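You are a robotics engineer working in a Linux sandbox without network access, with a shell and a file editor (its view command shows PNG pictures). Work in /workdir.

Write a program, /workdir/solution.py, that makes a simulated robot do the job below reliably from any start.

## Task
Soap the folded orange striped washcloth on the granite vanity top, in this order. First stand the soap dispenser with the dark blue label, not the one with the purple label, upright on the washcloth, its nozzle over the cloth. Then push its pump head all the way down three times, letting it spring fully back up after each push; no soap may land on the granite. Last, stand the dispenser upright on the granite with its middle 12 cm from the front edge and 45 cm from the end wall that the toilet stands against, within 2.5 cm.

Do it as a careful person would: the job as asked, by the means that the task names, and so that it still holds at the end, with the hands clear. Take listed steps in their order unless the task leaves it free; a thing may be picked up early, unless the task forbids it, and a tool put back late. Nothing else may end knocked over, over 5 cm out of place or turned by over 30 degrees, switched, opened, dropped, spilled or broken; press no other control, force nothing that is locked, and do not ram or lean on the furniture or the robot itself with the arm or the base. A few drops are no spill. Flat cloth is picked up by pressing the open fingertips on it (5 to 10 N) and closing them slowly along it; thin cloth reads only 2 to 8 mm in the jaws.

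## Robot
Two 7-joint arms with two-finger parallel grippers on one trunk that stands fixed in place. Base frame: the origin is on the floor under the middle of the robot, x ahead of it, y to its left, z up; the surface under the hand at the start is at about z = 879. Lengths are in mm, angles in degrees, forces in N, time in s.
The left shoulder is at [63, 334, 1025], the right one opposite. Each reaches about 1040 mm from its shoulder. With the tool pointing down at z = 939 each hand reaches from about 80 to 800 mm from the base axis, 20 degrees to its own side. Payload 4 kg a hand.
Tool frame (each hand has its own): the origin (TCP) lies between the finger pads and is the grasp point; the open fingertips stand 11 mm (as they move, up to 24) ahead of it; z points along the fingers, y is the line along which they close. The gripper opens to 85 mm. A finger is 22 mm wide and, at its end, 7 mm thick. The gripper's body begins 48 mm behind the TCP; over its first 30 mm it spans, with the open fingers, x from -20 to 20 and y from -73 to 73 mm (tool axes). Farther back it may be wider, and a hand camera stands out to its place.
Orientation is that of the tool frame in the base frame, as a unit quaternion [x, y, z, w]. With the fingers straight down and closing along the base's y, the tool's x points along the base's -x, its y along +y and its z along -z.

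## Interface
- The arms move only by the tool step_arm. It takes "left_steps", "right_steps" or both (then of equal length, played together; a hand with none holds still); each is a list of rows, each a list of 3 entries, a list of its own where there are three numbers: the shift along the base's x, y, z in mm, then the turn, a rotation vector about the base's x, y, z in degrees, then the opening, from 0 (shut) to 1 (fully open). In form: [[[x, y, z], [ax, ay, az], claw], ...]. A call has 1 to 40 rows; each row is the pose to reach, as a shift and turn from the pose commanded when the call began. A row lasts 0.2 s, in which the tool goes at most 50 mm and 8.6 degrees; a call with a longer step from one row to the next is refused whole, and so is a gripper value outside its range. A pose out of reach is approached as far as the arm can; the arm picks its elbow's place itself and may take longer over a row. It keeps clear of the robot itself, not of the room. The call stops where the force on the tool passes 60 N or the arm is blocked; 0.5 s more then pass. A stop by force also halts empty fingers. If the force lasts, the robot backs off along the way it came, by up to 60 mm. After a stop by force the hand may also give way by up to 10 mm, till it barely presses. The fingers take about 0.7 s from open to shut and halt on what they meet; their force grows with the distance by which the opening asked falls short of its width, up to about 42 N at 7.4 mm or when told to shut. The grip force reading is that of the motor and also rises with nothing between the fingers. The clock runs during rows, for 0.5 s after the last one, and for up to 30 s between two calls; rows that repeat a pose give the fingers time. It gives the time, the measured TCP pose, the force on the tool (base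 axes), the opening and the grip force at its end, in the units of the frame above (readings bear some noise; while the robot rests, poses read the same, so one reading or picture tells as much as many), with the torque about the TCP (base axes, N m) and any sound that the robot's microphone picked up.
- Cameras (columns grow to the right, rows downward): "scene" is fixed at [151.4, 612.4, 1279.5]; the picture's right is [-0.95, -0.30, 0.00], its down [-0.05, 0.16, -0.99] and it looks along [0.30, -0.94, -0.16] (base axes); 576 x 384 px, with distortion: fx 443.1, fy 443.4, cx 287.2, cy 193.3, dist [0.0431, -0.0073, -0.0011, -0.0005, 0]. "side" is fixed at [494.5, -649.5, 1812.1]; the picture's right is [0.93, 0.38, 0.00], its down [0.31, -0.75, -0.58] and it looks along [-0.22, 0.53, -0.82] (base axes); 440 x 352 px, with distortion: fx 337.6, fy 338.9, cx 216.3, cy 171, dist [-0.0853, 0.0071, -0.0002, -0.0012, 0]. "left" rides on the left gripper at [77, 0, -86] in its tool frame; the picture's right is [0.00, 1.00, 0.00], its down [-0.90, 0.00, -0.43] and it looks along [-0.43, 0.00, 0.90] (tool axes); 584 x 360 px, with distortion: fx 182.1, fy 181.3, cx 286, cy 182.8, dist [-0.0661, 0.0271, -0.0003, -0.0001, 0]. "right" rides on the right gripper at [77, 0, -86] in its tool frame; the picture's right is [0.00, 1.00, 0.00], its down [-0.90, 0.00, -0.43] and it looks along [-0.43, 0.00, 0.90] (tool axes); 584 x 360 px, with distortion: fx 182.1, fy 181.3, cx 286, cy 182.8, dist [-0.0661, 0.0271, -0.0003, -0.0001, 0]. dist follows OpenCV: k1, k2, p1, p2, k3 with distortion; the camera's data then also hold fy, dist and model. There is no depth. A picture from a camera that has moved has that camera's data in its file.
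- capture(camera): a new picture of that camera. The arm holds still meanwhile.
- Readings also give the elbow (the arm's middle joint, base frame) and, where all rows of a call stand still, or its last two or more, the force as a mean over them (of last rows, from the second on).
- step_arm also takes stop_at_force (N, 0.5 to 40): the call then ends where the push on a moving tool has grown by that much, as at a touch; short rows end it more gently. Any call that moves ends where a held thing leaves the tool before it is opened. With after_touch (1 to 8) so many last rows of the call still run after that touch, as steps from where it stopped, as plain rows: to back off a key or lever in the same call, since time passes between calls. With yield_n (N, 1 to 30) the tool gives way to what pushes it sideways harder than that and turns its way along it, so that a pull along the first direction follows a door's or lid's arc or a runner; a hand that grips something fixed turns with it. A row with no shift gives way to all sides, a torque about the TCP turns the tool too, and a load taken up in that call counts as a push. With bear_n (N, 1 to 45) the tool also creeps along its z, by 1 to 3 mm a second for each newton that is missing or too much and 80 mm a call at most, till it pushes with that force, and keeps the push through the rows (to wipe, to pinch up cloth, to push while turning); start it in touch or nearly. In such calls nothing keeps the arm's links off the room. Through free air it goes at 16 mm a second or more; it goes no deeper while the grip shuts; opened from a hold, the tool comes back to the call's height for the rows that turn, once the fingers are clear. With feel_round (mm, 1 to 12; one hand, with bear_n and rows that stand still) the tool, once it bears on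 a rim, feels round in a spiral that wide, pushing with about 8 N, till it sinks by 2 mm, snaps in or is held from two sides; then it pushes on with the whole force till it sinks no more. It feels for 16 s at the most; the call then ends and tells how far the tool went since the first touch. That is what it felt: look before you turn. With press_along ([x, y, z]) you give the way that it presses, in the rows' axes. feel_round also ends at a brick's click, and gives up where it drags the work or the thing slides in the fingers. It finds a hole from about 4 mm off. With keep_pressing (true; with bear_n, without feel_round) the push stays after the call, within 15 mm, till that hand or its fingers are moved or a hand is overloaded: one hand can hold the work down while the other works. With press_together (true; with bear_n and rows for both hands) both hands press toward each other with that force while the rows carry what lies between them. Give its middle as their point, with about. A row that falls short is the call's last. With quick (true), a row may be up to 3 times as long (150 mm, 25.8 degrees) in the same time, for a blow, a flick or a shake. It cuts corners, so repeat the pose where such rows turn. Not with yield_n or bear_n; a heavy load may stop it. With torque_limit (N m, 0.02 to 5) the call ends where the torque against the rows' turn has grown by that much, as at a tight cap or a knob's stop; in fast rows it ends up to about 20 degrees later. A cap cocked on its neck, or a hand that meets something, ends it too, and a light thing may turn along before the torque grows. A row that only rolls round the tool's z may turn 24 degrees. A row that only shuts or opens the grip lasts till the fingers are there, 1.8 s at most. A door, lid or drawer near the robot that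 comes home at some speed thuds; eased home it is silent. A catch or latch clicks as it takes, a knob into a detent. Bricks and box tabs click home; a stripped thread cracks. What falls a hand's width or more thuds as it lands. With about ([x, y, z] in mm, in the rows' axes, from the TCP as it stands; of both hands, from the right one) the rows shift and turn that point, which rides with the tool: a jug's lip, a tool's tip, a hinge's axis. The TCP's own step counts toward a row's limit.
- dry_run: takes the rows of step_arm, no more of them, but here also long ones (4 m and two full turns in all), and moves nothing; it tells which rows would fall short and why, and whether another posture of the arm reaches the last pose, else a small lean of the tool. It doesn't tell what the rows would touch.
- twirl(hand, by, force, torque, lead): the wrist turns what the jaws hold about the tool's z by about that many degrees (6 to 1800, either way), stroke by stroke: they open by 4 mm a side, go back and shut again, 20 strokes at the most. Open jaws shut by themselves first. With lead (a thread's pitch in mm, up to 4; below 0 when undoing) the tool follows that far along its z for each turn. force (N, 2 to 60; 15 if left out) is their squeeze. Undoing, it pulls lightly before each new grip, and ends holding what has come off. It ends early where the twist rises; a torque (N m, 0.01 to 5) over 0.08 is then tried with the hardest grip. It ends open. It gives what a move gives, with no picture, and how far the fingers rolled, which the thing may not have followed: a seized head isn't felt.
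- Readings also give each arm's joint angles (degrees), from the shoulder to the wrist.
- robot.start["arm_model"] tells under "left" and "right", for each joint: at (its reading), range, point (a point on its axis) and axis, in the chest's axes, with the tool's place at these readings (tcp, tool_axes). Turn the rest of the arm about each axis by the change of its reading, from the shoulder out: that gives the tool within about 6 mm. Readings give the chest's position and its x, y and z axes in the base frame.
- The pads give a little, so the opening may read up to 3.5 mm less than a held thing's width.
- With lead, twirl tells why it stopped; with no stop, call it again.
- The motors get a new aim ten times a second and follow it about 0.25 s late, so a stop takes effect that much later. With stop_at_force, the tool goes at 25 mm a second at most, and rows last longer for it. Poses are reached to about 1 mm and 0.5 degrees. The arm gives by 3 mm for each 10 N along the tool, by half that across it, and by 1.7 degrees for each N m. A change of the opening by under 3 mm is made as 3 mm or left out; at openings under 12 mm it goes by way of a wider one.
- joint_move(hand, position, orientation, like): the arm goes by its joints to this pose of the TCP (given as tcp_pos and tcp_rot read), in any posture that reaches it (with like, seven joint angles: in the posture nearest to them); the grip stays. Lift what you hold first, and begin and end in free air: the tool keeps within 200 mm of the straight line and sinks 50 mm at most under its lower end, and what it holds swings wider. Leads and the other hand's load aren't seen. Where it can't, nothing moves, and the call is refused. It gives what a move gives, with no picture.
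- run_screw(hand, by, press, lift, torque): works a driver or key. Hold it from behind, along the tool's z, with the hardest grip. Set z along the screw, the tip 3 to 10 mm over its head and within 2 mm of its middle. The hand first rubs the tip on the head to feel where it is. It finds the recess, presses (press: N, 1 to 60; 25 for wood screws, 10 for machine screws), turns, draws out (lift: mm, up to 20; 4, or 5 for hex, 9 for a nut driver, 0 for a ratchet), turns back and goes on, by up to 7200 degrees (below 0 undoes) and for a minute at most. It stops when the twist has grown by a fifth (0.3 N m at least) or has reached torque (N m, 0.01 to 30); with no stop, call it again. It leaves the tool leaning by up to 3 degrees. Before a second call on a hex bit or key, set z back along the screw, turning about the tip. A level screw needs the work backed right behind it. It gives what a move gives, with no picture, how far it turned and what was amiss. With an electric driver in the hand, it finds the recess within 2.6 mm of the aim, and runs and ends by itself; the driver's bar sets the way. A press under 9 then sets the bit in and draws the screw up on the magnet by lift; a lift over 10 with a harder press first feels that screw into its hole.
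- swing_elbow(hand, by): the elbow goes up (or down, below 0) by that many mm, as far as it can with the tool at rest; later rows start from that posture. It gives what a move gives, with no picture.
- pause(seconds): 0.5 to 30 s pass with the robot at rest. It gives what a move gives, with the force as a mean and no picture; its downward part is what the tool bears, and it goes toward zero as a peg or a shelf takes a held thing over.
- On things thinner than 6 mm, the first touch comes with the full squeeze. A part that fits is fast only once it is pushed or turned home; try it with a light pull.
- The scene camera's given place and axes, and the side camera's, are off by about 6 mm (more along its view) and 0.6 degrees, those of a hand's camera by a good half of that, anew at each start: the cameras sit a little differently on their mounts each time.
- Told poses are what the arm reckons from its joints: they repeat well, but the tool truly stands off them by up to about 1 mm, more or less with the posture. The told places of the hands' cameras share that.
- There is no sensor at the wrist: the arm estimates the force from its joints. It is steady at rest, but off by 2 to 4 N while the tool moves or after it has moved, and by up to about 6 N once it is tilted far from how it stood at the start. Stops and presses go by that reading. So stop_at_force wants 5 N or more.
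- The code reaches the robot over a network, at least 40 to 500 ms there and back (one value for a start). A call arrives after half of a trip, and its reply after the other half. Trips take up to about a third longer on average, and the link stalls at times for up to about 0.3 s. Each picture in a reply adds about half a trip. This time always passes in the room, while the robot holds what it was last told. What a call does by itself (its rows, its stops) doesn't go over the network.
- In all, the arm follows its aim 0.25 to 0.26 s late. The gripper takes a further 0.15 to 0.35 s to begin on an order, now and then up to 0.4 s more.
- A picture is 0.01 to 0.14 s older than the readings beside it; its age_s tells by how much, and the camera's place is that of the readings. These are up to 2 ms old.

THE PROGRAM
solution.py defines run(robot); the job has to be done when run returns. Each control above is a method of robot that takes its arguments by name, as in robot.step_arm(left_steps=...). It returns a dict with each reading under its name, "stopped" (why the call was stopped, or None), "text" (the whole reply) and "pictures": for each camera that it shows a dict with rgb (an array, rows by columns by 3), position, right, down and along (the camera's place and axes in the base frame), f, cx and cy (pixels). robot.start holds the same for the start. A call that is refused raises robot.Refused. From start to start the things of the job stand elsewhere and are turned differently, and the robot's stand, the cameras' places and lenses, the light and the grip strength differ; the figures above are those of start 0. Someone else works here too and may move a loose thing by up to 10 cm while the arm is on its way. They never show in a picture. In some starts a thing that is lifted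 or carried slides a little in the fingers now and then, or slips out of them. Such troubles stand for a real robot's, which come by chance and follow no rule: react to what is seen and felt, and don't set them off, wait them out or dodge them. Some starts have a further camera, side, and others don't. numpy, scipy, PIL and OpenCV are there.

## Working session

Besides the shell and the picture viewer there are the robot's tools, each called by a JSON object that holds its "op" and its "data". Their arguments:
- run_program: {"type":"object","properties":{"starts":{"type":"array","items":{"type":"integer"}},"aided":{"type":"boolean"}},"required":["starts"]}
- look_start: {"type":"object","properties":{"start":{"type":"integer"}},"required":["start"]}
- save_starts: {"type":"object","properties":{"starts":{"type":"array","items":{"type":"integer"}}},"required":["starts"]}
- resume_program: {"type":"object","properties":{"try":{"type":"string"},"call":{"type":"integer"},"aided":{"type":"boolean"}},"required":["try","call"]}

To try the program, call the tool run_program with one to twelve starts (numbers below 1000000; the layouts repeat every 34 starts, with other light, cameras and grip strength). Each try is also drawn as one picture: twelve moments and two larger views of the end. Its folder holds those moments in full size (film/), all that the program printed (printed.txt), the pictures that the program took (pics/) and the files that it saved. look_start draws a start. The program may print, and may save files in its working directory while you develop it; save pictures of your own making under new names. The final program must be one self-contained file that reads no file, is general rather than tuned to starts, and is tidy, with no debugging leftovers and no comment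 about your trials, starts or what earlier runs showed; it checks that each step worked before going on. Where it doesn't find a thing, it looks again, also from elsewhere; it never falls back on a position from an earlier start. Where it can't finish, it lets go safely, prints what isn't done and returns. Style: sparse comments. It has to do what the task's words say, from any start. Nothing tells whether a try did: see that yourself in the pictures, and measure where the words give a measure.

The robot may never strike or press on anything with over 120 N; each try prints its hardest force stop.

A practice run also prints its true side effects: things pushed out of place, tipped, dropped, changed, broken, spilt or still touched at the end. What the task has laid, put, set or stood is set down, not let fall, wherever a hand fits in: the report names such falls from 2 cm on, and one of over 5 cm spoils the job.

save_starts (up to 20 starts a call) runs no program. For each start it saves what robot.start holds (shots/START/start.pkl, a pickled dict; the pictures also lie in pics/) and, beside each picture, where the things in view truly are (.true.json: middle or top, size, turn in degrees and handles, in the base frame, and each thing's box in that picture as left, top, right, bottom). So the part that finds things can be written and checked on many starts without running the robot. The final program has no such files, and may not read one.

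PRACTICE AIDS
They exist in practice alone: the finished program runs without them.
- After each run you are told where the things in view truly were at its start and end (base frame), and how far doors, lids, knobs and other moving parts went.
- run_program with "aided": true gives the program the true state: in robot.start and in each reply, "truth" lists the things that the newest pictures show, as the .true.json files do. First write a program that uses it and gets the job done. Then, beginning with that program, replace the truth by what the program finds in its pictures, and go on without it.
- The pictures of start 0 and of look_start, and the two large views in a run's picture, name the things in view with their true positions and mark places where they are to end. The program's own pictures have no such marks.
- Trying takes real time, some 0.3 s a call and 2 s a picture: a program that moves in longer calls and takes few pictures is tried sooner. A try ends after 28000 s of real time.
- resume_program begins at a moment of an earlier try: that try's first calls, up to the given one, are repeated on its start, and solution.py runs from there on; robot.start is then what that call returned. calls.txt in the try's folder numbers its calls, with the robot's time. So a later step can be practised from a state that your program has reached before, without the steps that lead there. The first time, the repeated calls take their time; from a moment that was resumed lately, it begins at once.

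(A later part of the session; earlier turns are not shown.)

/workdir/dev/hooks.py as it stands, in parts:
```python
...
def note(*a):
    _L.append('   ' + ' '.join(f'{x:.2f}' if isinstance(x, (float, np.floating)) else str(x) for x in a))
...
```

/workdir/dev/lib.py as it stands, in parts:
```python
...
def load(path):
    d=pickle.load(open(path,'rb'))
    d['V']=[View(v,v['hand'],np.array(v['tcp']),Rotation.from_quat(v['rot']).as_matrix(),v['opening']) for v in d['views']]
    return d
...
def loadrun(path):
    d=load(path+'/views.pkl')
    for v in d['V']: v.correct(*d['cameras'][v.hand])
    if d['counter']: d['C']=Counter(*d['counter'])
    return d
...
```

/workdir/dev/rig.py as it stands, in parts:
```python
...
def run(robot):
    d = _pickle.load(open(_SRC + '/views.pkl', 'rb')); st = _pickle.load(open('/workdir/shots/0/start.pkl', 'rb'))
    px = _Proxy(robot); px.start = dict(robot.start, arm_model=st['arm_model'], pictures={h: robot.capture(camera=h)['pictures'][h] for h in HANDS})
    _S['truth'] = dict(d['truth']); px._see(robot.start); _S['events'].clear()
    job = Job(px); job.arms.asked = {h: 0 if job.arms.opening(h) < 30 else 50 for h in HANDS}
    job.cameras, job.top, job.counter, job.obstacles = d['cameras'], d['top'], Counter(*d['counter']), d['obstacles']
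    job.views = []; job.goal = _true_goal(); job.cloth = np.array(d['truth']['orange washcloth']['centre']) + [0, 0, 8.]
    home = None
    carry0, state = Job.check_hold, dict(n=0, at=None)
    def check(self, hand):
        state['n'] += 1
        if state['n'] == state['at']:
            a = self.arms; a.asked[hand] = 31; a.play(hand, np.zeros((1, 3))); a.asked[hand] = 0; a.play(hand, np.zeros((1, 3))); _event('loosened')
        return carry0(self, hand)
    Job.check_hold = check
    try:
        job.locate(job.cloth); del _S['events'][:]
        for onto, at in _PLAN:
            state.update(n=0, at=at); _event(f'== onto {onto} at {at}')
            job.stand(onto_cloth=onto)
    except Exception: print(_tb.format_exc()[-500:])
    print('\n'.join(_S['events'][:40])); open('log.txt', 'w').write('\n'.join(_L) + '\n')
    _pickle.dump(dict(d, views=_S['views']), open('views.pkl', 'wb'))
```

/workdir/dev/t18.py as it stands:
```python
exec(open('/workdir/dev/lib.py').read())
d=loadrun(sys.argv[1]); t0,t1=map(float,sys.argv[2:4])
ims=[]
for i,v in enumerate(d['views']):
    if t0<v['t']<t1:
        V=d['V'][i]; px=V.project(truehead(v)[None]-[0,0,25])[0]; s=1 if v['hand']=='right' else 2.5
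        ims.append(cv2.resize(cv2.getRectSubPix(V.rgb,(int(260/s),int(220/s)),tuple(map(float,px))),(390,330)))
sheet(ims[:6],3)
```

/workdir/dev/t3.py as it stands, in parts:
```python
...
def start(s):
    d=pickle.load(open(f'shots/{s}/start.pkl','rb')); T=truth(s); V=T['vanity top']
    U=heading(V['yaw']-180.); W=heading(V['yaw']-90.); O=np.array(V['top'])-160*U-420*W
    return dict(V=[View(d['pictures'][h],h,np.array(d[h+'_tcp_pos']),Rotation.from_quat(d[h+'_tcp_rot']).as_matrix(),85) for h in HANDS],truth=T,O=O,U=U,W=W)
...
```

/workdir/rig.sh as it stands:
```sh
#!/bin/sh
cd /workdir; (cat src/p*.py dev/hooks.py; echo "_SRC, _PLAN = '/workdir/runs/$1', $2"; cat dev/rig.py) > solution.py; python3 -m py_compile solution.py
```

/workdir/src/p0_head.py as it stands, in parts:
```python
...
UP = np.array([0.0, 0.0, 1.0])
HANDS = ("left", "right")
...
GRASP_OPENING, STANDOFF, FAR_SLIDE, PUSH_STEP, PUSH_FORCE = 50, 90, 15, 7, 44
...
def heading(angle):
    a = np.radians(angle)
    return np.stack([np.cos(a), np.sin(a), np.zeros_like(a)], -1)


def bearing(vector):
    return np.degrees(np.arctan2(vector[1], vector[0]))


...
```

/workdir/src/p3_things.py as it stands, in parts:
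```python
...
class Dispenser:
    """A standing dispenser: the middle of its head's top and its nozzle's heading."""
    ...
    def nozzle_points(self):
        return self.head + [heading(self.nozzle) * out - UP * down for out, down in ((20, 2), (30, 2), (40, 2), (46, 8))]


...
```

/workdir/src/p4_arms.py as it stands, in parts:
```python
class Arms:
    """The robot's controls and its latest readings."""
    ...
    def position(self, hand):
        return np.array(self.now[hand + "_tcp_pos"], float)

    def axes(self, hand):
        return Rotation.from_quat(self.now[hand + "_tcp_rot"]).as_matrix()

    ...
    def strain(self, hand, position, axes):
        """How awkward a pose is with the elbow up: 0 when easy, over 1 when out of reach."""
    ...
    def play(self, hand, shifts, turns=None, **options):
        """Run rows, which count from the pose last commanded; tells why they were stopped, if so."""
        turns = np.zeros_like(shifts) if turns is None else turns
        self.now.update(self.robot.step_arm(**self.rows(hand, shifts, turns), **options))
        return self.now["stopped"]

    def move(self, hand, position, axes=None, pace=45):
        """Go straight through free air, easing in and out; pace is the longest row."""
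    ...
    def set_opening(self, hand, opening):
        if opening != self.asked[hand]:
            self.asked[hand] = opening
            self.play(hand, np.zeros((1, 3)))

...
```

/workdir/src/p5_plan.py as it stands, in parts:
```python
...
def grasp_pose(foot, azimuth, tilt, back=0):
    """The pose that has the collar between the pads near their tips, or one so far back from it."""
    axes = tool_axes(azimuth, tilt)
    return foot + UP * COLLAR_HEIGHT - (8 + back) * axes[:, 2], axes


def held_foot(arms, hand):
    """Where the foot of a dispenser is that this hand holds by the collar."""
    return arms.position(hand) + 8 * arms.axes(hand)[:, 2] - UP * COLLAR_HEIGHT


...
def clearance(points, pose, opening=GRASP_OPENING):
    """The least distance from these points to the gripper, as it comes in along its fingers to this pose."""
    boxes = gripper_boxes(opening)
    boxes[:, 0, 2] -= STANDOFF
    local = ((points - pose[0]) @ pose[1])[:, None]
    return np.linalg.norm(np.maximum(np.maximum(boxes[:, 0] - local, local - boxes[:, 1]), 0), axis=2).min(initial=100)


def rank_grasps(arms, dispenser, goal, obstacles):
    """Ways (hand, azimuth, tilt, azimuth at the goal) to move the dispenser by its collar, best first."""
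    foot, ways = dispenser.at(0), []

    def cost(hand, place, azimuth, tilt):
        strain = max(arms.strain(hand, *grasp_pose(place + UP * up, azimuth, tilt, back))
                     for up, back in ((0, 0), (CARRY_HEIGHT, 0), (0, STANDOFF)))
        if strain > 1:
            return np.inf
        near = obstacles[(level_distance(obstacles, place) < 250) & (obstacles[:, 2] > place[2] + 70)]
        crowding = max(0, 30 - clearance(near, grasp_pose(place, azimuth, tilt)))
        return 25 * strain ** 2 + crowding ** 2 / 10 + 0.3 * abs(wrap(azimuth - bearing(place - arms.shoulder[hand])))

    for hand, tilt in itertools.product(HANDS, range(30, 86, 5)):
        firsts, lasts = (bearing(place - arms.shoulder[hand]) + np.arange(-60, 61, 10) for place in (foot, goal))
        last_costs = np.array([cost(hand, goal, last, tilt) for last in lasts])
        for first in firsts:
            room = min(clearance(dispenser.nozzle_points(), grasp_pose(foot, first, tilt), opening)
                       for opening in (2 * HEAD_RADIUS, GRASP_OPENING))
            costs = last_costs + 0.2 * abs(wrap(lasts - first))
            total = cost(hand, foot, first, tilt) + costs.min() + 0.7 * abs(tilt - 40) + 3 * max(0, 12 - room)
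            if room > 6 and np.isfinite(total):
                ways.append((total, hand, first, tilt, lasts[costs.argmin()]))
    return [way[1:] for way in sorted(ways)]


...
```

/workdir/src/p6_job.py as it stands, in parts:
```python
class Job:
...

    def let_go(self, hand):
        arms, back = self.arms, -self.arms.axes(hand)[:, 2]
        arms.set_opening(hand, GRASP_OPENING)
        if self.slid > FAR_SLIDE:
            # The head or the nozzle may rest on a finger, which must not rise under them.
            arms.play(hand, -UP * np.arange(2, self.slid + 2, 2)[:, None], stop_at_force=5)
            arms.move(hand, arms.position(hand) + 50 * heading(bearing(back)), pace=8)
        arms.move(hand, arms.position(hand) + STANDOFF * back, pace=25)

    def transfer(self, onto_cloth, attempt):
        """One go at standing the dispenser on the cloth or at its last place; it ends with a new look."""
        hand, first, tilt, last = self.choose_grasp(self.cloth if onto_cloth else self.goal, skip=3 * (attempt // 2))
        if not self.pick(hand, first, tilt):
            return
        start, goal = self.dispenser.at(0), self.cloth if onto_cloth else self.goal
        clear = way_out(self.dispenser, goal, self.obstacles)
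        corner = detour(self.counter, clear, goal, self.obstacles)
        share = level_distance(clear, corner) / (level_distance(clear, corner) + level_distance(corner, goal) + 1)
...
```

```bash
cd /workdir && (sed -n '/^101 step/,/^114 /p' runs/022_start103/log.txt; echo; sed -n '/^243 step/,/^262 /p' runs/022_start103/log.txt) | grep -v 'capture\|^   soap\|^   cloth\|check_hold\|^--\|> carry\|dry' | cut -c1-110 | sed 's/step_arm //; s/ q=\[[^]]*\]*//'; python3 dev/t18.py runs/022_start103 328 345
```

```text
101 right t=325.3 p=[332.4, -79.4, 1103.5] F=[1.6, 0.6, 1.0] o=49.6/0.0
   released [324.0, -68.0, 979.0] 149.00 2
102 right t=330.5 p=[332.0, -78.5, 1059.2] F=[0.6, 1.0, -0.6] o=49.6/0.1
103 right t=333.1 p=[296.3, -113.8, 1059.2] F=[0.2, 2.2, -0.4] o=49.6/0.1
!! moved blue soap bottle [-10.0, -9.0, 0.0] yaw 149.0>149.0 tilt 10
104 right t=334.9 p=[258.4, -149.2, 1133.1] F=[-0.3, 2.6, -1.2] o=49.6/0.0
> locate [[336.0, -76.0, 942.0]] 
   head 1.36 301.82 -96.32 1093.19
   nozzle 56.00 1.55 0.55
   ERR head -0.18 -0.32 0.19 nozzle -3.00 cloth -0.08 -0.16
> choose_grasp [[335.0, -73.0, 898.0]] {'skip': 0}
> watch ['left', [302.0, -96.0, 895.0], [335.0, -73.0, 898.0]] 
108 left t=338.9 p=[57.9, 64.6, 1239.1] F=[-0.2, -1.3, -1.5] o=50.5/0.0
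   grasp right 4.95 30 43.88
> pick ['right', 5.0, 30] 
110 right t=339.9 p=[259.3, -148.8, 1160.8] F=[-1.8, 0.1, -1.9] o=49.6/0.1
111 right t=342.2 p=[252.7, -100.4, 1160.3] F=[1.5, -1.9, 1.2] o=49.6/0.1
112 right t=343.0 p=[252.7, -101.3, 1135.2] F=[0.4, 0.6, 0.5] o=49.6/0.0
> locate [[302.0, -96.0, 895.0]] 

243 right t=464.8 p=[332.4, -79.1, 1101.5] F=[0.4, 0.0, 0.4] o=50.5/0.1
   released [326.0, -69.0, 979.0] 162.00 1
244 right t=469.6 p=[332.5, -78.8, 1059.8] F=[-0.2, -0.1, 1.1] o=50.5/0.0
245 right t=472.2 p=[296.1, -114.1, 1060.1] F=[1.1, 1.9, -1.5] o=50.5/0.0
246 right t=474.0 p=[259.0, -150.1, 1133.5] F=[1.5, 1.2, -2.8] o=50.5/0.0
> locate [[336.0, -76.0, 941.0]] 
   head 1.01 325.34 -71.72 1096.04
   nozzle 72.00 1.44 0.60
   ERR head 0.34 0.28 1.04 nozzle 0.00 cloth -0.26 -0.08
!! == onto False at 1
> choose_grasp [[350.0, -300.0, 879.0]] {'skip': 0}
> watch ['left', [325.0, -72.0, 898.0], [350.0, -300.0, 879.0]] 
251 left t=476.2 p=[338.4, 214.4, 1240.4] F=[0.1, -1.0, -3.8] o=50.5/0.0
   grasp right 35.07 30 36.69
> pick ['right', 35.0, 30] 
253 right t=477.2 p=[259.8, -149.9, 1160.7] F=[-0.5, 2.0, -1.2] o=50.5/0.0
254 right t=478.2 p=[285.2, -100.1, 1160.4] F=[0.3, 0.0, -0.8] o=50.5/0.0
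255 right t=479.0 p=[284.8, -99.5, 1137.3] F=[0.4, 1.3, 0.0] o=50.5/0.1
> locate [[325.0, -72.0, 898.0]] 
   head 1.49 325.02 -72.80 1094.87
   nozzle 72.00 1.92 0.59
   ERR head 0.02 -0.80 -0.13 nozzle 0.00 cloth -0.08 -0.16
258 right t=481.7 p=[322.0, -75.1, 1059.1] F=[0.3, 0.7, 0.6] o=50.5/0.0
259 right t=483.3 p=[321.5, -74.6, 1059.5] F=[-0.3, 0.6, 1.3] o=26.7/37.9
   rel 5.65 -3.27 -81.50 127.70 2.00
260 right t=484.6 p=[321.5, -76.3, 1086.2] F=[-0.2, -1.4, -3.8] o=26.7/38.2
261 right t=485.8 p=[321.5, -75.9, 1086.0] F=[0.6, 0.9, -1.8] o=30.7/0.1
   released [335.0, -73.0, 983.0] 164.00 3
262 right t=487.2 p=[321.5, -75.9, 1085.9] F=[0.3, 1.3, -1.4] o=0.0/30.4
```

View /workdir/pics/a.png

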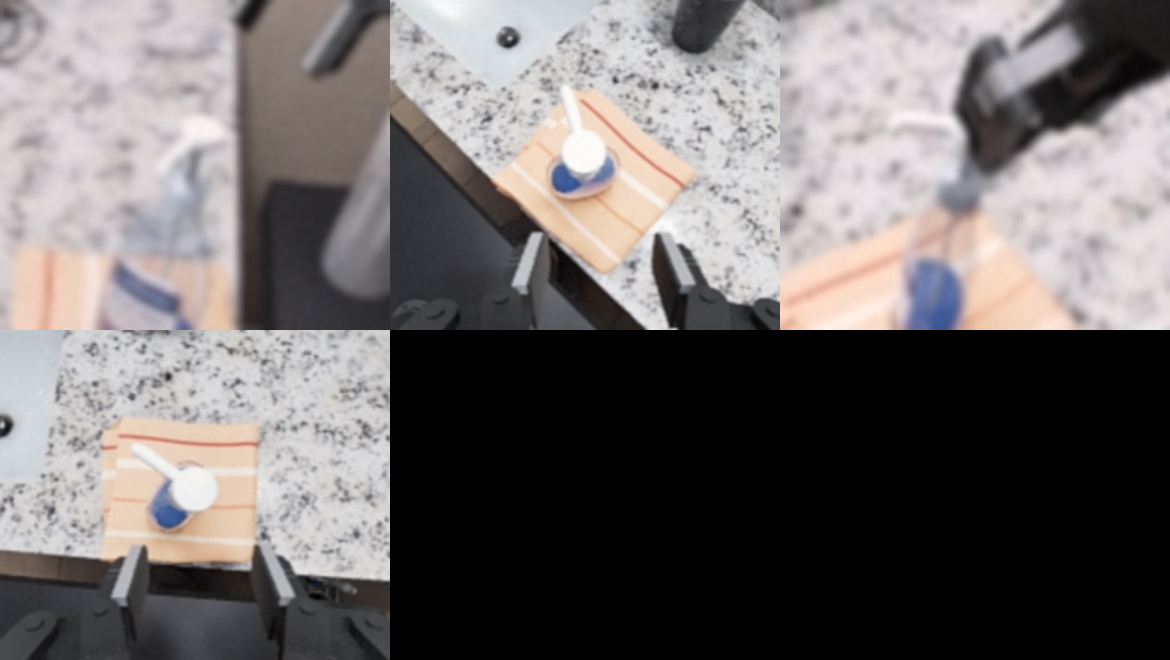

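```bash
cd /workdir && python3 - <<'E'
p='src/p6_job.py'; s=open(p).read()
a=s.index('    def let_go('); b=s.index('    def transfer(')
s=s[:a]+'''    def let_go(self, hand):
        arms, along = self.arms, self.arms.axes(hand)[:, 2]
        arms.set_opening(hand, GRASP_OPENING)
        if self.slid > FAR_SLIDE and along[2] > -0.45:
            # A level finger may be caught between collar and nozzle; tipped up, it slides out.
            arms.move(hand, *grasp_pose(held_foot(arms, hand), bearing(along), 97), pace=10)
        arms.move(hand, arms.position(hand) - STANDOFF * arms.axes(hand)[:, 2], pace=25)

'''+s[b:]
open(p,'w').write(s)
E
sed -i "s/_S\['events'\]\[:40\]/_S['events'][:22]/" dev/rig.py; ./rig.sh 019_start207 "[(False,4),(True,3),(False,3),(True,4)]"
```

```text
(no output)
```

{"op": "resume_program", "data": {"try": "runs/019_start207", "call": 110, "aided": true}}

```text
start 207: the program ran to its end; ended at 297 s after 37 calls; force stops 0; side effects: soap blue is still touched; soap blue pump is still touched; picture: runs/023_start207/film.png
truly, at the start (base frame, mm): blue soap bottle middle [770.0, 251.0, 961.0], turned -100.0 degrees; orange washcloth middle [783.0, 44.0, 890.0], its own corners [[775.0, 180.0, 882.0], [761.0, 171.0, 887.0], [759.0, 173.0, 893.0], [787.0, 169.0, 897.0]], 27% lying open; blue soap pump middle [762.0, 253.0, 1072.0], slid to -0.0 (shut 0.0, open 13.0); vanity top top [1004.0, -99.0, 879.0], turned -135.0 degrees; wipes tub lid middle [304.0, 696.0, 1094.0], turned to -0.0 degrees (shut 0.0, open 120.0); bathroom spray trigger middle [442.0, 680.0, 1087.0], turned to -0.0 degrees (shut 0.0, open 22.0); wipes tub middle [305.0, 697.0, 984.0], turned -35.0 degrees; glass spray trigger middle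 [493.0, 796.0, 1115.0], turned to -0.0 degrees (shut 0.0, open 22.0); bathroom spray middle [433.0, 716.0, 1009.0], turned 15.0 degrees; glass spray middle [477.0, 830.0, 1023.0], turned 25.0 degrees
truly, at the end (base frame, mm): blue soap bottle middle [863.0, -103.0, 965.0], turned -136.0 degrees; orange washcloth middle [783.0, 44.0, 890.0], its own corners [[775.0, 180.0, 882.0], [761.0, 171.0, 887.0], [759.0, 173.0, 893.0], [787.0, 169.0, 897.0]], 27% lying open; blue soap pump middle [845.0, -106.0, 1075.0], slid to -0.0 (shut 0.0, open 13.0); vanity top top [1004.0, -99.0, 879.0], turned -135.0 degrees; lilac soap pump middle [923.0, 398.0, 1044.0], slid to -0.0 (shut 0.0, open 13.0); mini hair clip middle [880.0, 182.0, 884.0], turned -125.0 degrees; mini hair clip jaw middle [818.0, 193.0, 884.0], turned to -0.0 degrees (shut 0.0, open 55.0); mini hair clip middle [822.0, 195.0, 884.0], turned -65.0 degrees; paper towel roll middle [1236.0, -127.0, 1023.0], turned -135.0 degrees; cold faucet handle middle [788.0, 523.0, 944.0], turned to 0.0 degrees (shut 0.0, open 75.0); paper towel stand middle [1236.0, -127.0, 1040.0], turned -100.0 degrees; tall plastic cup middle [948.0, 275.0, 963.0], turned -80.0 degrees; lilac soap bottle middle [930.0, 399.0, 947.0], turned -85.0 degrees; hot faucet handle middle [698.0, 613.0, 944.0], turned to 0.0 degrees (shut 0.0, open 75.0)
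truly, parts that move: blue soap pump slides from 0 (shut) to 13 (open) mm: -0 at the start, -0 to -0 on the way, -0 at the end; wipes tub lid turns from 0 (shut) to 120 (open) degrees: -0 at the start, -0 to -0 on the way, -0 at the end; bathroom spray trigger turns from 0 (shut) to 22 (open) degrees: -0 at the start, -0 to -0 on the way, -0 at the end; glass spray trigger turns from 0 (shut) to 22 (open) degrees: -0 at the start, -0 to -0 on the way, -0 at the end; lilac soap pump slides from 0 (shut) to 13 (open) mm: -0 at the start, -0 to -0 on the way, -0 at the end; cold faucet handle turns from 0 (shut) to 75 (open) degrees: 0 at the start, 0 to 0 on the way, 0 at the end; sink drain lift rod slides from 0 (shut) to 24 (open) mm: -0 at the start, -0 to -0 on the way, -0 at the end; hot faucet handle turns from 0 (shut) to 75 (open) degrees: 0 at the start, 0 to 0 on the way, 0 at the end
^^^^^^
  File "solution.py", line 1050, in g
    r = f(self, *a, **k)
  File "solution.py", line 855, in let_go
    arms.move(hand, arms.position(hand) - STANDOFF * arms.axes(hand)[:, 2], pace=25)
    ~~~~~~~~~^^^^^^^^^^^^^^^^^^^^^^^^^^^^^^^^^^^^^^^^^^^^^^^^^^^^^^^^^^^^^^^^^^^^^^^
  File "solution.py", line 528, in move
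    raise Trouble(f"the {hand} hand did not get where it was sent ({stopped or 'out of reach'})")
<run_path>.Trouble: the right hand did not get where it was sent (out of reach)

t=0 == onto False at 4
t=281 loosened
t=297 moved blue soap bottle [-66.0, -26.0, 1.0] yaw -135.0>-136.0 tilt 8
```

```bash
cd /workdir && python3 - <<'E'
p='src/p6_job.py'; s=open(p).read()
a=s.index('    def let_go('); b=s.index('    def transfer(')
s=s[:a]+'''    def let_go(self, hand):
        arms, along = self.arms, self.arms.axes(hand)[:, 2]
        arms.set_opening(hand, GRASP_OPENING)
        if self.slid > FAR_SLIDE and along[2] > -0.45:
            # A finger may be caught between collar and nozzle; held level and jiggled, it works its way out.
            arms.move(hand, *grasp_pose(held_foot(arms, hand), bearing(along), 90), pace=10)
            rows = np.arange(1, 41)[:, None]
            arms.play(hand, -1.2 * rows * heading(bearing(along)) - UP * (3 + 4 * np.sin(rows * np.pi / 3)))
            note("!! jiggled")
        arms.move(hand, arms.position(hand) - STANDOFF * along, pace=25)

'''+s[b:]
open(p,'w').write(s)
E
./rig.sh 019_start207 "[(False,4),(True,3),(False,3),(True,4)]"
```

```text
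(no output)
```

{"op": "resume_program", "data": {"try": "runs/019_start207", "call": 110, "aided": true}}

```text
start 207: the program ran to its end; ended at 326 s after 61 calls; force stops 0; side effects: soap blue tipped; soap blue was dropped, not set down; picture: runs/024_start207/film.png
truly, at the start (base frame, mm): blue soap bottle middle [770.0, 251.0, 961.0], turned -100.0 degrees; orange washcloth middle [783.0, 44.0, 890.0], its own corners [[775.0, 180.0, 882.0], [761.0, 171.0, 887.0], [759.0, 173.0, 893.0], [787.0, 169.0, 897.0]], 27% lying open; blue soap pump middle [762.0, 253.0, 1072.0], slid to -0.0 (shut 0.0, open 13.0); vanity top top [1004.0, -99.0, 879.0], turned -135.0 degrees; wipes tub lid middle [304.0, 696.0, 1094.0], turned to -0.0 degrees (shut 0.0, open 120.0); bathroom spray trigger middle [442.0, 680.0, 1087.0], turned to -0.0 degrees (shut 0.0, open 22.0); wipes tub middle [305.0, 697.0, 984.0], turned -35.0 degrees; glass spray trigger middle [493.0, 796.0, 1115.0], turned to -0.0 degrees (shut 0.0, open 22.0); bathroom spray middle [433.0, 716.0, 1009.0], turned 15.0 degrees; glass spray middle [477.0, 830.0, 1023.0], turned 25.0 degrees
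truly, at the end (base frame, mm): blue soap bottle middle [1102.0, -246.0, 903.0], turned -137.0 degrees; orange washcloth middle [783.0, 44.0, 890.0], its own corners [[775.0, 180.0, 882.0], [761.0, 171.0, 887.0], [759.0, 173.0, 893.0], [787.0, 169.0, 897.0]], 27% lying open; blue soap pump middle [1179.0, -327.0, 904.0], slid to -0.0 (shut 0.0, open 13.0); vanity top top [1004.0, -99.0, 879.0], turned -135.0 degrees; tall plastic cup middle [948.0, 275.0, 963.0], turned -80.0 degrees; lilac soap pump middle [923.0, 398.0, 1044.0], slid to -0.0 (shut 0.0, open 13.0); bleach-stained towel middle [757.0, -852.0, 1369.0], its own corners [[852.0, -736.0, 1183.0], [642.0, -951.0, 1193.0], [661.0, -970.0, 1214.0], [867.0, -751.0, 1222.0]], 6% lying open
truly, parts that move: blue soap pump slides from 0 (shut) to 13 (open) mm: -0 at the start, -0 to -0 on the way, -0 at the end; wipes tub lid turns from 0 (shut) to 120 (open) degrees: -0 at the start, -0 to -0 on the way, -0 at the end; bathroom spray trigger turns from 0 (shut) to 22 (open) degrees: -0 at the start, -0 to -0 on the way, -0 at the end; glass spray trigger turns from 0 (shut) to 22 (open) degrees: -0 at the start, -0 to -0 on the way, -0 at the end; lilac soap pump slides from 0 (shut) to 13 (open) mm: -0 at the start, -0 to -0 on the way, -0 at the end; cold faucet handle turns from 0 (shut) to 75 (open) degrees: 0 at the start, 0 to 0 on the way, 0 at the end; sink drain lift rod slides from 0 (shut) to 24 (open) mm: -0 at the start, -0 to -0 on the way, -0 at the end; hot faucet handle turns from 0 (shut) to 75 (open) degrees: 0 at the start, 0 to 0 on the way, 0 at the end
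Trying again: the right hand did not get where it was sent (stopped in row 3 (right hand): the held thing left the tool; the commanded pose is now the measured one).
line 862, in transfer
    hand, first, tilt, last = self.choose_grasp(self.cloth if onto_cloth else self.goal, skip=3 * (attempt // 2))
                              ~~~~~~~~~~~~~~~~~^^^^^^^^^^^^^^^^^^^^^^^^^^^^^^^^^^^^^^^^^^^^^^^^^^^^^^^^^^^^^^^^^^
  File "solution.py", line 1053, in g
    r = f(self, *a, **k)
  File "solution.py", line 794, in choose_grasp
    raise Trouble("no hand reaches both the dispenser and its place")
<run_path>.Trouble: no hand reaches both the dispenser and its place

t=0 == onto False at 4
t=282 loosened
t=287 slide [4.0, -34.0, 3.0, 0.0, -12.0]
t=290 ['stopped in row 3 (right hand): the held thing left the tool; the commanded pose is now the measured one']
t=292 moved blue soap bottle [116.0, -124.0, -60.0] yaw -140.0>-137.0 tilt 93
t=310 had to look again
t=325 had to look again
```

```bash
cd /workdir && grep -v 'capture\|^   head\|^   soap\|^   cloth\|^   nozzle\|check_hold' runs/024_start207/log.txt | cut -c1-120 | sed 's/step_arm //; s/ q=\[[^]]*\]*//' | sed -n '/loosened/,/locate/p'
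```

```text
!! loosened
   slid 26 0.46 -4 -3 -26 true 22.8
22 right t=283.0 p=[833.8, -6.6, 1107.4] F=[0.5, -1.6, -0.7] o=23.8/38.9 
   slid 33 0.50 1 2 -33 true 22.0
24 right t=283.9 p=[833.6, -7.0, 1114.7] F=[0.7, -2.5, -1.5] o=23.8/39.5 
   slid 32 0.50 1 2 -32 true 22.3
26 right t=285.1 p=[861.8, -31.6, 1112.4] F=[2.2, 1.1, 0.3] o=23.8/38.7 
   slid 27 0.48 -4 -1 -27 true 22.0
> carry ['right', [955.0, -106.0, 879.0], 14.0, 80] 
28 right t=287.2 p=[890.0, -57.7, 1108.4] F=[1.8, -1.6, 0.5] o=7.6/39.0 
!! slide [4.0, -34.0, 3.0, 0.0, -12.0]
   slid 22 0.72 2 -1 -22 true 19.0
30 right t=288.6 p=[918.3, -82.5, 1103.2] F=[2.1, -2.2, -0.6] o=7.6/38.5 
   slid 22 0.69 2 -1 -22 true 18.8
32 right t=290.0 p=[947.1, -108.0, 1103.6] F=[1.5, -2.6, 1.4] o=0.0/31.6  the he
!! ['stopped in row 3 (right hand): the held thing left the tool; the commanded pose is now the measured one']
   released [987.0, -121.0, 963.0] -140.00 22
> let_go ['right'] 
33 right t=292.1 p=[947.2, -108.1, 1102.9] F=[1.4, -2.5, 1.4] o=50.2/0.1 
!! moved blue soap bottle [116.0, -124.0, -60.0] yaw -140.0>-137.0 tilt 93
34 right t=293.5 p=[947.5, -107.9, 1101.4] F=[2.1, -1.8, 1.5] o=50.2/0.1 
35 right t=302.1 p=[900.8, -119.9, 1101.9] F=[1.1, -1.0, -0.1] o=50.2/0.0 
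   !! jiggled
36 right t=303.8 p=[814.7, -142.9, 1117.9] F=[2.1, -1.1, -0.4] o=50.2/0.0 
> locate [[955.0, -106.0, 947.0]] 
```

```bash
cd /workdir && python3 - <<'E'
p='src/p6_job.py'; s=open(p).read()
a=s.index('    def let_go('); b=s.index('    def transfer(')
s=s[:a]+'''    def let_go(self, hand):
        arms, along = self.arms, self.arms.axes(hand)[:, 2]
        if self.slid > FAR_SLIDE and along[2] > -0.45:
            # A level finger may be caught between collar and nozzle; jiggled, it works its way out.
            arms.set_opening(hand, 85)
            rows = np.arange(1, 41)[:, None]
            arms.play(hand, -1.2 * rows * heading(bearing(along)) - UP * (4 + 4 * np.sin(rows * np.pi / 3)))
            note("!! jiggled")
        else:
            arms.set_opening(hand, GRASP_OPENING)
        arms.move(hand, arms.position(hand) - STANDOFF * along, pace=25)

'''+s[b:]
open(p,'w').write(s)
E
./rig.sh 019_start207 "[(False,8),(True,8),(False,8),(True,7),(False,7)]"
```

```text
(no output)
```

{"op": "resume_program", "data": {"try": "runs/019_start207", "call": 110, "aided": true}}

```text
start 207: the program ran to its end; ended at 326 s after 69 calls; force stops 0; side effects: soap blue is still touched; soap blue pump is still touched; picture: runs/025_start207/film.png
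truly, at the start (base frame, mm): blue soap bottle middle [770.0, 251.0, 961.0], turned -100.0 degrees; orange washcloth middle [783.0, 44.0, 890.0], its own corners [[775.0, 180.0, 882.0], [761.0, 171.0, 887.0], [759.0, 173.0, 893.0], [787.0, 169.0, 897.0]], 27% lying open; blue soap pump middle [762.0, 253.0, 1072.0], slid to -0.0 (shut 0.0, open 13.0); vanity top top [1004.0, -99.0, 879.0], turned -135.0 degrees; wipes tub lid middle [304.0, 696.0, 1094.0], turned to -0.0 degrees (shut 0.0, open 120.0); bathroom spray trigger middle [442.0, 680.0, 1087.0], turned to -0.0 degrees (shut 0.0, open 22.0); wipes tub middle [305.0, 697.0, 984.0], turned -35.0 degrees; glass spray trigger middle [493.0, 796.0, 1115.0], turned to -0.0 degrees (shut 0.0, open 22.0); bathroom spray middle [433.0, 716.0, 1009.0], turned 15.0 degrees; glass spray middle [477.0, 830.0, 1023.0], turned 25.0 degrees
truly, at the end (base frame, mm): blue soap bottle middle [427.0, -292.0, 1141.0], turned -117.0 degrees; orange washcloth middle [783.0, 44.0, 890.0], its own corners [[775.0, 180.0, 882.0], [761.0, 171.0, 887.0], [759.0, 173.0, 893.0], [787.0, 169.0, 897.0]], 27% lying open; blue soap pump middle [458.0, -288.0, 1248.0], slid to -0.0 (shut 0.0, open 13.0); vanity top top [1004.0, -99.0, 879.0], turned -135.0 degrees; lilac soap pump middle [923.0, 398.0, 1044.0], slid to -0.0 (shut 0.0, open 13.0); cold faucet handle middle [788.0, 523.0, 944.0], turned to 0.0 degrees (shut 0.0, open 75.0)
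truly, parts that move: blue soap pump slides from 0 (shut) to 13 (open) mm: -0 at the start, -0 to -0 on the way, -0 at the end; wipes tub lid turns from 0 (shut) to 120 (open) degrees: -0 at the start, -0 to -0 on the way, -0 at the end; bathroom spray trigger turns from 0 (shut) to 22 (open) degrees: -0 at the start, -0 to -0 on the way, -0 at the end; glass spray trigger turns from 0 (shut) to 22 (open) degrees: -0 at the start, -0 to -0 on the way, -0 at the end; lilac soap pump slides from 0 (shut) to 13 (open) mm: -0 at the start, -0 to -0 on the way, -0 at the end; cold faucet handle turns from 0 (shut) to 75 (open) degrees: 0 at the start, 0 to 0 on the way, 0 at the end; sink drain lift rod slides from 0 (shut) to 24 (open) mm: -0 at the start, -0 to -0 on the way, -0 at the end; hot faucet handle turns from 0 (shut) to 75 (open) degrees: 0 at the start, 0 to 0 on the way, 0 at the end
File "solution.py", line 864, in transfer
    if not self.pick(hand, first, tilt):
           ~~~~~~~~~^^^^^^^^^^^^^^^^^^^
  File "solution.py", line 1054, in g
    r = f(self, *a, **k)
  File "solution.py", line 801, in pick
    looked_round = self.locate(planned.at(0))
  File "solution.py", line 1054, in g
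    r = f(self, *a, **k)
  File "solution.py", line 774, in locate
    raise Trouble("the blue dispenser was not seen standing")
<run_path>.Trouble: the blue dispenser was not seen standing

t=0 == onto False at 8
t=279 slide [-0.0, -2.0, -5.0, 4.0, -1.0]
t=286 loosened
t=303 moved blue soap bottle [-67.0, 7.0, -5.0] yaw -128.0>-130.0 tilt 6
t=305 moved blue soap bottle [-87.0, -24.0, 15.0] yaw -130.0>-130.0 tilt 6
t=309 moved blue soap bottle [-1.0, 2.0, 78.0] yaw -130.0>-130.0 tilt 7
t=310 moved blue soap bottle [-100.0, 3.0, 0.0] yaw -130.0>-130.0 tilt 6
t=312 moved blue soap bottle [-5.0, -5.0, -86.0] yaw -130.0>-129.0 tilt 7
t=313 moved blue soap bottle [15.0, -5.0, -2.0] yaw -129.0>-130.0 tilt 9
t=313 moved blue soap bottle [2.0, -5.0, 0.0] yaw -130.0>-130.0 tilt 7
t=313 moved blue soap bottle [2.0, -7.0, 0.0] yaw -130.0>-129.0 tilt 4
t=313 moved blue soap bottle [-4.0, 7.0, 0.0] yaw -129.0>-130.0 tilt 8
t=316 moved blue soap bottle [4.0, 7.0, 87.0] yaw -129.0>-130.0 tilt 7
t=319 moved blue soap bottle [-164.0, -210.0, 83.0] yaw -130.0>-102.0 tilt 27
t=322 moved blue soap bottle [-30.0, -31.0, -2.0] yaw -102.0>-102.0 tilt 23
t=326 moved blue soap bottle [-90.0, 60.0, -2.0] yaw -102.0>-117.0 tilt 20
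```

```bash
cd /workdir && python3 - <<'E'
p='src/p6_job.py'; s=open(p).read()
a=s.index('    def let_go('); b=s.index('    def transfer(')
s=s[:a]+'''    def let_go(self, hand):
        self.arms.set_opening(hand, GRASP_OPENING)
        self.arms.move(hand, self.arms.position(hand) - STANDOFF * self.arms.axes(hand)[:, 2], pace=25)

'''+s[b:]
open(p,'w').write(s)
E
cat > dev/t19.py <<'E'
exec(open('/workdir/dev/lib.py').read())
class R: start=pickle.load(open('shots/3/start.pkl','rb'))
A=Arms(R); print(A.upper_arm,A.forearm,A.hand_length,A.shoulder)
d=loadrun('runs/019_start207')
for name,f,noz in (('start',[770,251,879.],170),('cloth',[785,47,898.],158),('goal',[956,-108,879.],145)):
    f=np.array(f); D=Dispenser(f+UP*198,noz)
    for hand in HANDS:
        b=bearing(f-A.shoulder[hand]); print(name,hand,round(b))
        for tilt in (45,50,55,60,65,70,80):
            print('  ',tilt,' '.join(f"{max(A.strain(hand,*grasp_pose(f+UP*u,b+a,tilt,k)) for u,k in ((0,0),(44,0),(0,90))):4.1f}/{min(clearance(D.nozzle_points(),grasp_pose(f,b+a,tilt),o) for o in (28,50)):2.0f}" for a in range(-60,61,10)))
E
python3 dev/t19.py
```

```text
420.8108601260191 314.39793256317694 309.5009854588512 {'left': array([  62.93,  334.51, 1024.7 ]), 'right': array([  62.67, -334.59, 1024.7 ])}
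start left -7
   45  0.4/ 0  0.0/ 0  0.0/ 0  0.0/ 0  0.0/ 0  0.0/ 0  0.0/ 0  0.0/ 0  0.0/ 0  0.0/ 0  0.0/ 0  0.0/ 0  0.4/ 0
   50  0.2/ 0  0.0/ 0  0.0/ 0  0.0/ 0  0.0/ 0  0.0/ 0  0.0/ 0  0.0/ 0  0.0/ 0  0.0/ 0  0.0/ 0  0.0/ 0  0.2/ 0
   55  0.0/ 0  0.0/ 0  0.0/ 0  0.0/ 0  0.0/ 0  0.0/ 0  0.0/ 0  0.0/ 0  0.0/ 0  0.0/ 0  0.0/ 0  0.0/ 0  0.0/ 0
   60  0.0/ 0  0.0/ 0  0.0/ 0  0.0/ 0  0.0/ 0  0.0/ 0  0.0/ 0  0.0/ 0  0.0/ 0  0.0/ 0  0.0/ 0  0.0/ 0  0.0/ 2
   65  0.0/ 3  0.0/ 0  0.0/ 0  0.0/ 0  0.0/ 1  0.0/ 0  0.0/ 0  0.0/ 1  0.0/ 0  0.0/ 0  0.0/ 0  0.0/ 2  0.0/ 5
   70  0.0/ 6  0.0/ 4  0.0/ 2  0.0/ 1  0.0/ 1  0.0/ 1  0.0/ 1  0.0/ 2  0.0/ 0  0.0/ 2  0.0/ 3  0.0/ 5  0.0/ 8
   80  0.0/12  0.0/11  0.0/10  0.0/ 9  0.0/ 9  0.0/ 8  0.1/ 8  0.0/ 9  0.0/ 9  0.0/10  0.0/11  0.0/12  0.0/13
start right 40
   45  3.8/ 0  3.2/ 0  2.6/ 0  2.1/ 0  1.8/ 0  1.6/ 0  1.5/ 0  1.6/ 0  1.8/ 0  2.1/ 1  2.6/ 7  3.2/12  3.8/16
   50  3.6/ 0  2.9/ 0  2.3/ 0  1.8/ 0  1.4/ 0  1.1/ 0  1.0/ 0  1.1/ 0  1.4/ 0  1.8/ 3  2.3/ 9  2.9/15  3.6/18
   55  3.4/ 0  2.7/ 0  2.0/ 0  1.4/ 0  1.0/ 0  0.7/ 0  0.6/ 0  0.7/ 0  1.0/ 1  1.4/ 6  2.0/11  2.7/17  3.4/20
   60  3.2/ 0  2.4/ 0  1.7/ 0  1.1/ 0  0.6/ 0  0.3/ 0  0.2/ 0  0.3/ 1  0.6/ 4  1.1/ 8  1.7/13  2.4/19  3.2/22
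   65  3.1/ 0  2.2/ 0  1.5/ 0  0.8/ 0  0.3/ 0  0.0/ 0  0.0/ 1  0.0/ 4  0.3/ 7  0.8/10  1.5/15  2.2/22  3.1/24
   70  2.9/ 2  2.1/ 1  1.3/ 1  0.6/ 0  0.0/ 1  0.0/ 3  0.0/ 5  0.0/ 7  0.0/ 9  0.6/12  1.3/17  2.1/24  2.9/27
   80  2.7/ 9  1.8/ 8  0.9/ 8  0.2/ 9  0.0/10  0.0/10  0.0/11  0.0/12  0.0/14  0.2/17  0.9/22  1.8/27  2.7/28
cloth left -22
   45  1.6/ 0  1.0/ 0  0.4/ 0  0.0/ 0  0.0/ 0  0.0/ 0  0.0/ 0  0.0/ 0  0.0/ 0  0.0/ 0  0.4/ 0  1.0/ 0  1.6/ 0
   50  1.4/ 0  0.7/ 0  0.1/ 0  0.0/ 0  0.0/ 0  0.0/ 0  0.0/ 0  0.0/ 0  0.0/ 0  0.0/ 0  0.1/ 0  0.7/ 0  1.4/ 0
   55  1.2/ 0  0.5/ 0  0.0/ 0  0.0/ 0  0.0/ 0  0.0/ 0  0.0/ 0  0.0/ 0  0.0/ 0  0.0/ 0  0.0/ 0  0.5/ 0  1.2/ 0
   60  1.0/ 1  0.2/ 0  0.0/ 0  0.0/ 0  0.0/ 0  0.0/ 0  0.0/ 0  0.0/ 0  0.0/ 0  0.0/ 0  0.0/ 0  0.2/ 0  1.0/ 1
   65  0.8/ 4  0.0/ 1  0.0/ 0  0.0/ 0  0.0/ 0  0.0/ 0  0.0/ 0  0.0/ 0  0.0/ 0  0.0/ 0  0.0/ 0  0.0/ 1  0.8/ 4
   70  0.7/ 7  0.0/ 5  0.0/ 3  0.0/ 1  0.0/ 0  0.0/ 1  0.0/ 1  0.0/ 1  0.0/ 0  0.0/ 1  0.0/ 3  0.0/ 5  0.7/ 7
   80  0.4/12  0.0/11  0.0/10  0.0/10  0.0/ 9  0.0/ 8  0.0/ 8  0.0/ 9  0.0/ 9  0.0/10  0.0/10  0.0/11  0.4/13
cloth right 28
   45  2.3/ 0  1.6/ 0  1.1/ 0  0.6/ 0  0.3/ 0  0.0/ 0  0.0/ 0  0.0/ 0  0.3/ 0  0.6/ 1  1.1/ 7  1.6/13  2.3/16
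   50  2.0/ 0  1.4/ 0  0.7/ 0  0.2/ 0  0.0/ 0  0.0/ 0  0.0/ 0  0.0/ 0  0.0/ 0  0.2/ 4  0.7/ 9  1.4/15  2.0/18
   55  1.8/ 0  1.1/ 0  0.4/ 0  0.0/ 0  0.0/ 0  0.0/ 0  0.0/ 0  0.0/ 0  0.0/ 2  0.0/ 6  0.4/11  1.1/17  1.8/20
   60  1.7/ 0  0.9/ 0  0.1/ 0  0.0/ 0  0.0/ 0  0.0/ 0  0.0/ 0  0.0/ 1  0.0/ 4  0.0/ 8  0.1/13  0.9/19  1.7/22
   65  1.5/ 0  0.6/ 0  0.0/ 0  0.0/ 0  0.0/ 0  0.0/ 0  0.0/ 1  0.0/ 4  0.0/ 7  0.0/10  0.0/15  0.6/22  1.5/24
   70  1.3/ 1  0.4/ 1  0.0/ 1  0.0/ 0  0.0/ 1  0.0/ 3  0.0/ 5  0.0/ 7  0.0/ 9  0.0/12  0.0/18  0.4/24  1.3/27
   80  1.1/ 8  0.1/ 8  0.0/ 8  0.0/ 9  0.0/10  0.0/10  0.0/11  0.0/12  0.0/14  0.0/17  0.0/22  0.1/27  1.1/28
goal left -26
   45  5.1/ 0  4.5/ 0  3.9/ 0  3.5/ 0  3.1/ 0  2.9/ 0  2.8/ 0  2.9/ 0  3.1/ 0  3.5/ 0  3.9/ 0  4.5/ 0  5.1/ 0
   50  4.9/ 0  4.2/ 0  3.6/ 0  3.1/ 0  2.7/ 0  2.5/ 0  2.4/ 0  2.5/ 0  2.7/ 0  3.1/ 0  3.6/ 0  4.2/ 0  4.9/ 0
   55  4.7/ 0  4.0/ 0  3.3/ 0  2.8/ 0  2.3/ 0  2.1/ 0  2.0/ 0  2.1/ 0  2.3/ 0  2.8/ 0  3.3/ 0  4.0/ 0  4.7/ 1
   60  4.6/ 0  3.8/ 0  3.1/ 0  2.4/ 0  2.0/ 0  1.7/ 0  1.6/ 0  1.7/ 0  2.0/ 0  2.4/ 0  3.1/ 0  3.8/ 0  4.6/ 4
   65  4.4/ 2  3.6/ 0  2.8/ 0  2.2/ 0  1.7/ 0  1.3/ 0  1.2/ 0  1.3/ 0  1.7/ 0  2.2/ 0  2.8/ 1  3.6/ 4  4.4/ 7
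   70  4.3/ 5  3.4/ 3  2.6/ 1  1.9/ 0  1.4/ 2  1.1/ 1  0.9/ 1  1.1/ 0  1.4/ 1  1.9/ 3  2.6/ 4  3.4/ 7  4.3/ 9
   80  4.1/11  3.1/10  2.3/10  1.5/ 9  1.0/ 9  0.6/ 8  0.5/ 8  0.6/ 9  1.0/ 9  1.5/10  2.3/11  3.1/12  4.1/14
goal right 14
   45  3.9/ 0  3.2/ 0  2.7/ 0  2.2/ 0  1.8/ 0  1.6/ 0  1.5/ 0  1.6/ 0  1.8/ 0  2.2/ 1  2.7/ 6  3.2/12  3.9/16
   50  3.7/ 0  3.0/ 0  2.4/ 0  1.8/ 0  1.4/ 0  1.2/ 0  1.1/ 0  1.2/ 0  1.4/ 0  1.8/ 3  2.4/ 8  3.0/14  3.7/18
   55  3.5/ 0  2.7/ 0  2.0/ 0  1.5/ 0  1.0/ 0  0.8/ 0  0.7/ 0  0.8/ 0  1.0/ 1  1.5/ 6  2.0/10  2.7/17  3.5/20
   60  3.3/ 0  2.5/ 0  1.8/ 0  1.2/ 0  0.7/ 0  0.4/ 0  0.3/ 0  0.4/ 1  0.7/ 4  1.2/ 8  1.8/13  2.5/19  3.3/22
   65  3.1/ 0  2.3/ 0  1.5/ 0  0.9/ 0  0.4/ 0  0.0/ 0  0.0/ 1  0.0/ 4  0.4/ 7  0.9/10  1.5/15  2.3/21  3.1/24
   70  3.0/ 2  2.1/ 1  1.3/ 1  0.6/ 0  0.1/ 1  0.0/ 3  0.0/ 5  0.0/ 7  0.1/ 9  0.6/12  1.3/17  2.1/24  3.0/27
   80  2.8/ 9  1.9/ 8  1.0/ 8  0.2/ 9  0.0/ 9  0.0/10  0.0/11  0.0/12  0.0/14  0.2/16  1.0/22  1.9/27  2.8/28
```

```bash
cd /workdir && python3 - <<'E'
p='src/p5_plan.py'; s=open(p).read()
old='''            total = cost(hand, foot, first, tilt) + costs.min() + 0.7 * abs(tilt - 40) + 3 * max(0, 12 - room)
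'''
new='''            # Fingers near the level can get caught between collar and nozzle if the dispenser slides.
            lean = 0.7 * abs(tilt - 40) + 3 * max(0, tilt - 55)
            total = cost(hand, foot, first, tilt) + costs.min() + lean + 3 * max(0, 12 - room)
'''
assert old in s; open(p,'w').write(s.replace(old,new))
E
./rig.sh 019_start207 "[(False,4),(True,3),(False,6),(True,5),(False,3)]"
```

```text
(no output)
```

{"op": "resume_program", "data": {"try": "runs/019_start207", "call": 110, "aided": true}}

```text
start 207: the program ran to its end; ended at 300 s after 46 calls; force stops 0; side effects: soap blue tipped; picture: runs/026_start207/film.png
truly, at the start (base frame, mm): blue soap bottle middle [770.0, 251.0, 961.0], turned -100.0 degrees; orange washcloth middle [783.0, 44.0, 890.0], its own corners [[775.0, 180.0, 882.0], [761.0, 171.0, 887.0], [759.0, 173.0, 893.0], [787.0, 169.0, 897.0]], 27% lying open; blue soap pump middle [762.0, 253.0, 1072.0], slid to -0.0 (shut 0.0, open 13.0); vanity top top [1004.0, -99.0, 879.0], turned -135.0 degrees; wipes tub lid middle [304.0, 696.0, 1094.0], turned to -0.0 degrees (shut 0.0, open 120.0); bathroom spray trigger middle [442.0, 680.0, 1087.0], turned to -0.0 degrees (shut 0.0, open 22.0); wipes tub middle [305.0, 697.0, 984.0], turned -35.0 degrees; glass spray trigger middle [493.0, 796.0, 1115.0], turned to -0.0 degrees (shut 0.0, open 22.0); bathroom spray middle [433.0, 716.0, 1009.0], turned 15.0 degrees; glass spray middle [477.0, 830.0, 1023.0], turned 25.0 degrees
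truly, at the end (base frame, mm): blue soap bottle middle [1115.0, -113.0, 903.0], turned -46.0 degrees; orange washcloth middle [783.0, 44.0, 890.0], its own corners [[775.0, 180.0, 882.0], [761.0, 171.0, 887.0], [760.0, 173.0, 893.0], [787.0, 168.0, 897.0]], 27% lying open; blue soap pump middle [1195.0, -37.0, 904.0], slid to -0.0 (shut 0.0, open 13.0); vanity top top [1004.0, -99.0, 879.0], turned -135.0 degrees; paper towel roll middle [1234.0, -131.0, 1023.0], turned -132.0 degrees; paper towel stand middle [1236.0, -127.0, 1040.0], turned -100.0 degrees; lilac soap pump middle [923.0, 398.0, 1044.0], slid to -0.0 (shut 0.0, open 13.0); tall plastic cup middle [948.0, 275.0, 963.0], turned -80.0 degrees; bathroom outlet test button middle [1237.0, -450.0, 1146.0], slid to -0.0 (shut 0.0, open 3.0); bathroom outlet reset button middle [1225.0, -462.0, 1146.0], slid to -0.0 (shut 0.0, open 3.0); mini hair clip jaw middle [876.0, 184.0, 884.0], turned to -0.0 degrees (shut 0.0, open 55.0); mini hair clip middle [880.0, 182.0, 884.0], turned -125.0 degrees; lilac soap bottle middle [930.0, 399.0, 947.0], turned -85.0 degrees
truly, parts that move: blue soap pump slides from 0 (shut) to 13 (open) mm: -0 at the start, -0 to -0 on the way, -0 at the end; wipes tub lid turns from 0 (shut) to 120 (open) degrees: -0 at the start, -0 to -0 on the way, -0 at the end; bathroom spray trigger turns from 0 (shut) to 22 (open) degrees: -0 at the start, -0 to -0 on the way, -0 at the end; glass spray trigger turns from 0 (shut) to 22 (open) degrees: -0 at the start, -0 to -0 on the way, -0 at the end; lilac soap pump slides from 0 (shut) to 13 (open) mm: -0 at the start, -0 to -0 on the way, -0 at the end; cold faucet handle turns from 0 (shut) to 75 (open) degrees: 0 at the start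, 0 to 0 on the way, 0 at the end; sink drain lift rod slides from 0 (shut) to 24 (open) mm: -0 at the start, -0 to -0 on the way, -0 at the end; hot faucet handle turns from 0 (shut) to 75 (open) degrees: 0 at the start, 0 to 0 on the way, 0 at the end
Trying again: the dispenser did not come to stand.
line 857, in transfer
    hand, first, tilt, last = self.choose_grasp(self.cloth if onto_cloth else self.goal, skip=3 * (attempt // 2))
                              ~~~~~~~~~~~~~~~~~^^^^^^^^^^^^^^^^^^^^^^^^^^^^^^^^^^^^^^^^^^^^^^^^^^^^^^^^^^^^^^^^^^
  File "solution.py", line 1048, in g
    r = f(self, *a, **k)
  File "solution.py", line 796, in choose_grasp
    raise Trouble("no hand reaches both the dispenser and its place")
<run_path>.Trouble: no hand reaches both the dispenser and its place

t=0 == onto False at 4
t=281 loosened
t=282 slide [-1.0, -0.0, -0.0, -360.0, 0.0]
t=288 moved blue soap bottle [19.0, 3.0, -8.0] yaw -161.0>-158.0 tilt 53
t=288 ['stopped in row 1 (right hand): the held thing left the tool; the commanded pose is now the measured one']
t=288 moved blue soap bottle [106.0, 12.0, -39.0] yaw -158.0>-67.0 tilt 91
t=290 moved blue soap bottle [0.0, -31.0, -14.0] yaw -67.0>-46.0 tilt 93
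t=290 moved paper towel roll [-2.0, -4.0, 0.0] yaw -135.0>-132.0 tilt 0
```

```bash
cd /workdir && grep -E -A4 '^!! loosened|^> set_down|^   grasp' $(ls -d runs/*_start207 | tail -1)/log.txt | grep -E 'loosened|slid|released|grasp r|grasp l|set_down| o=2| o=7' | cut -c1-110 | sed 's/step_arm //; s/ q=\[[^]]*\]*//' | head -50
```

```text
   grasp right 67.93 55 14.33
!! loosened
   slid 16 0.36 4 4 -16 true 26.5
> set_down ['right', 879.0] 
   grasp right 9.57 80 14.33
```

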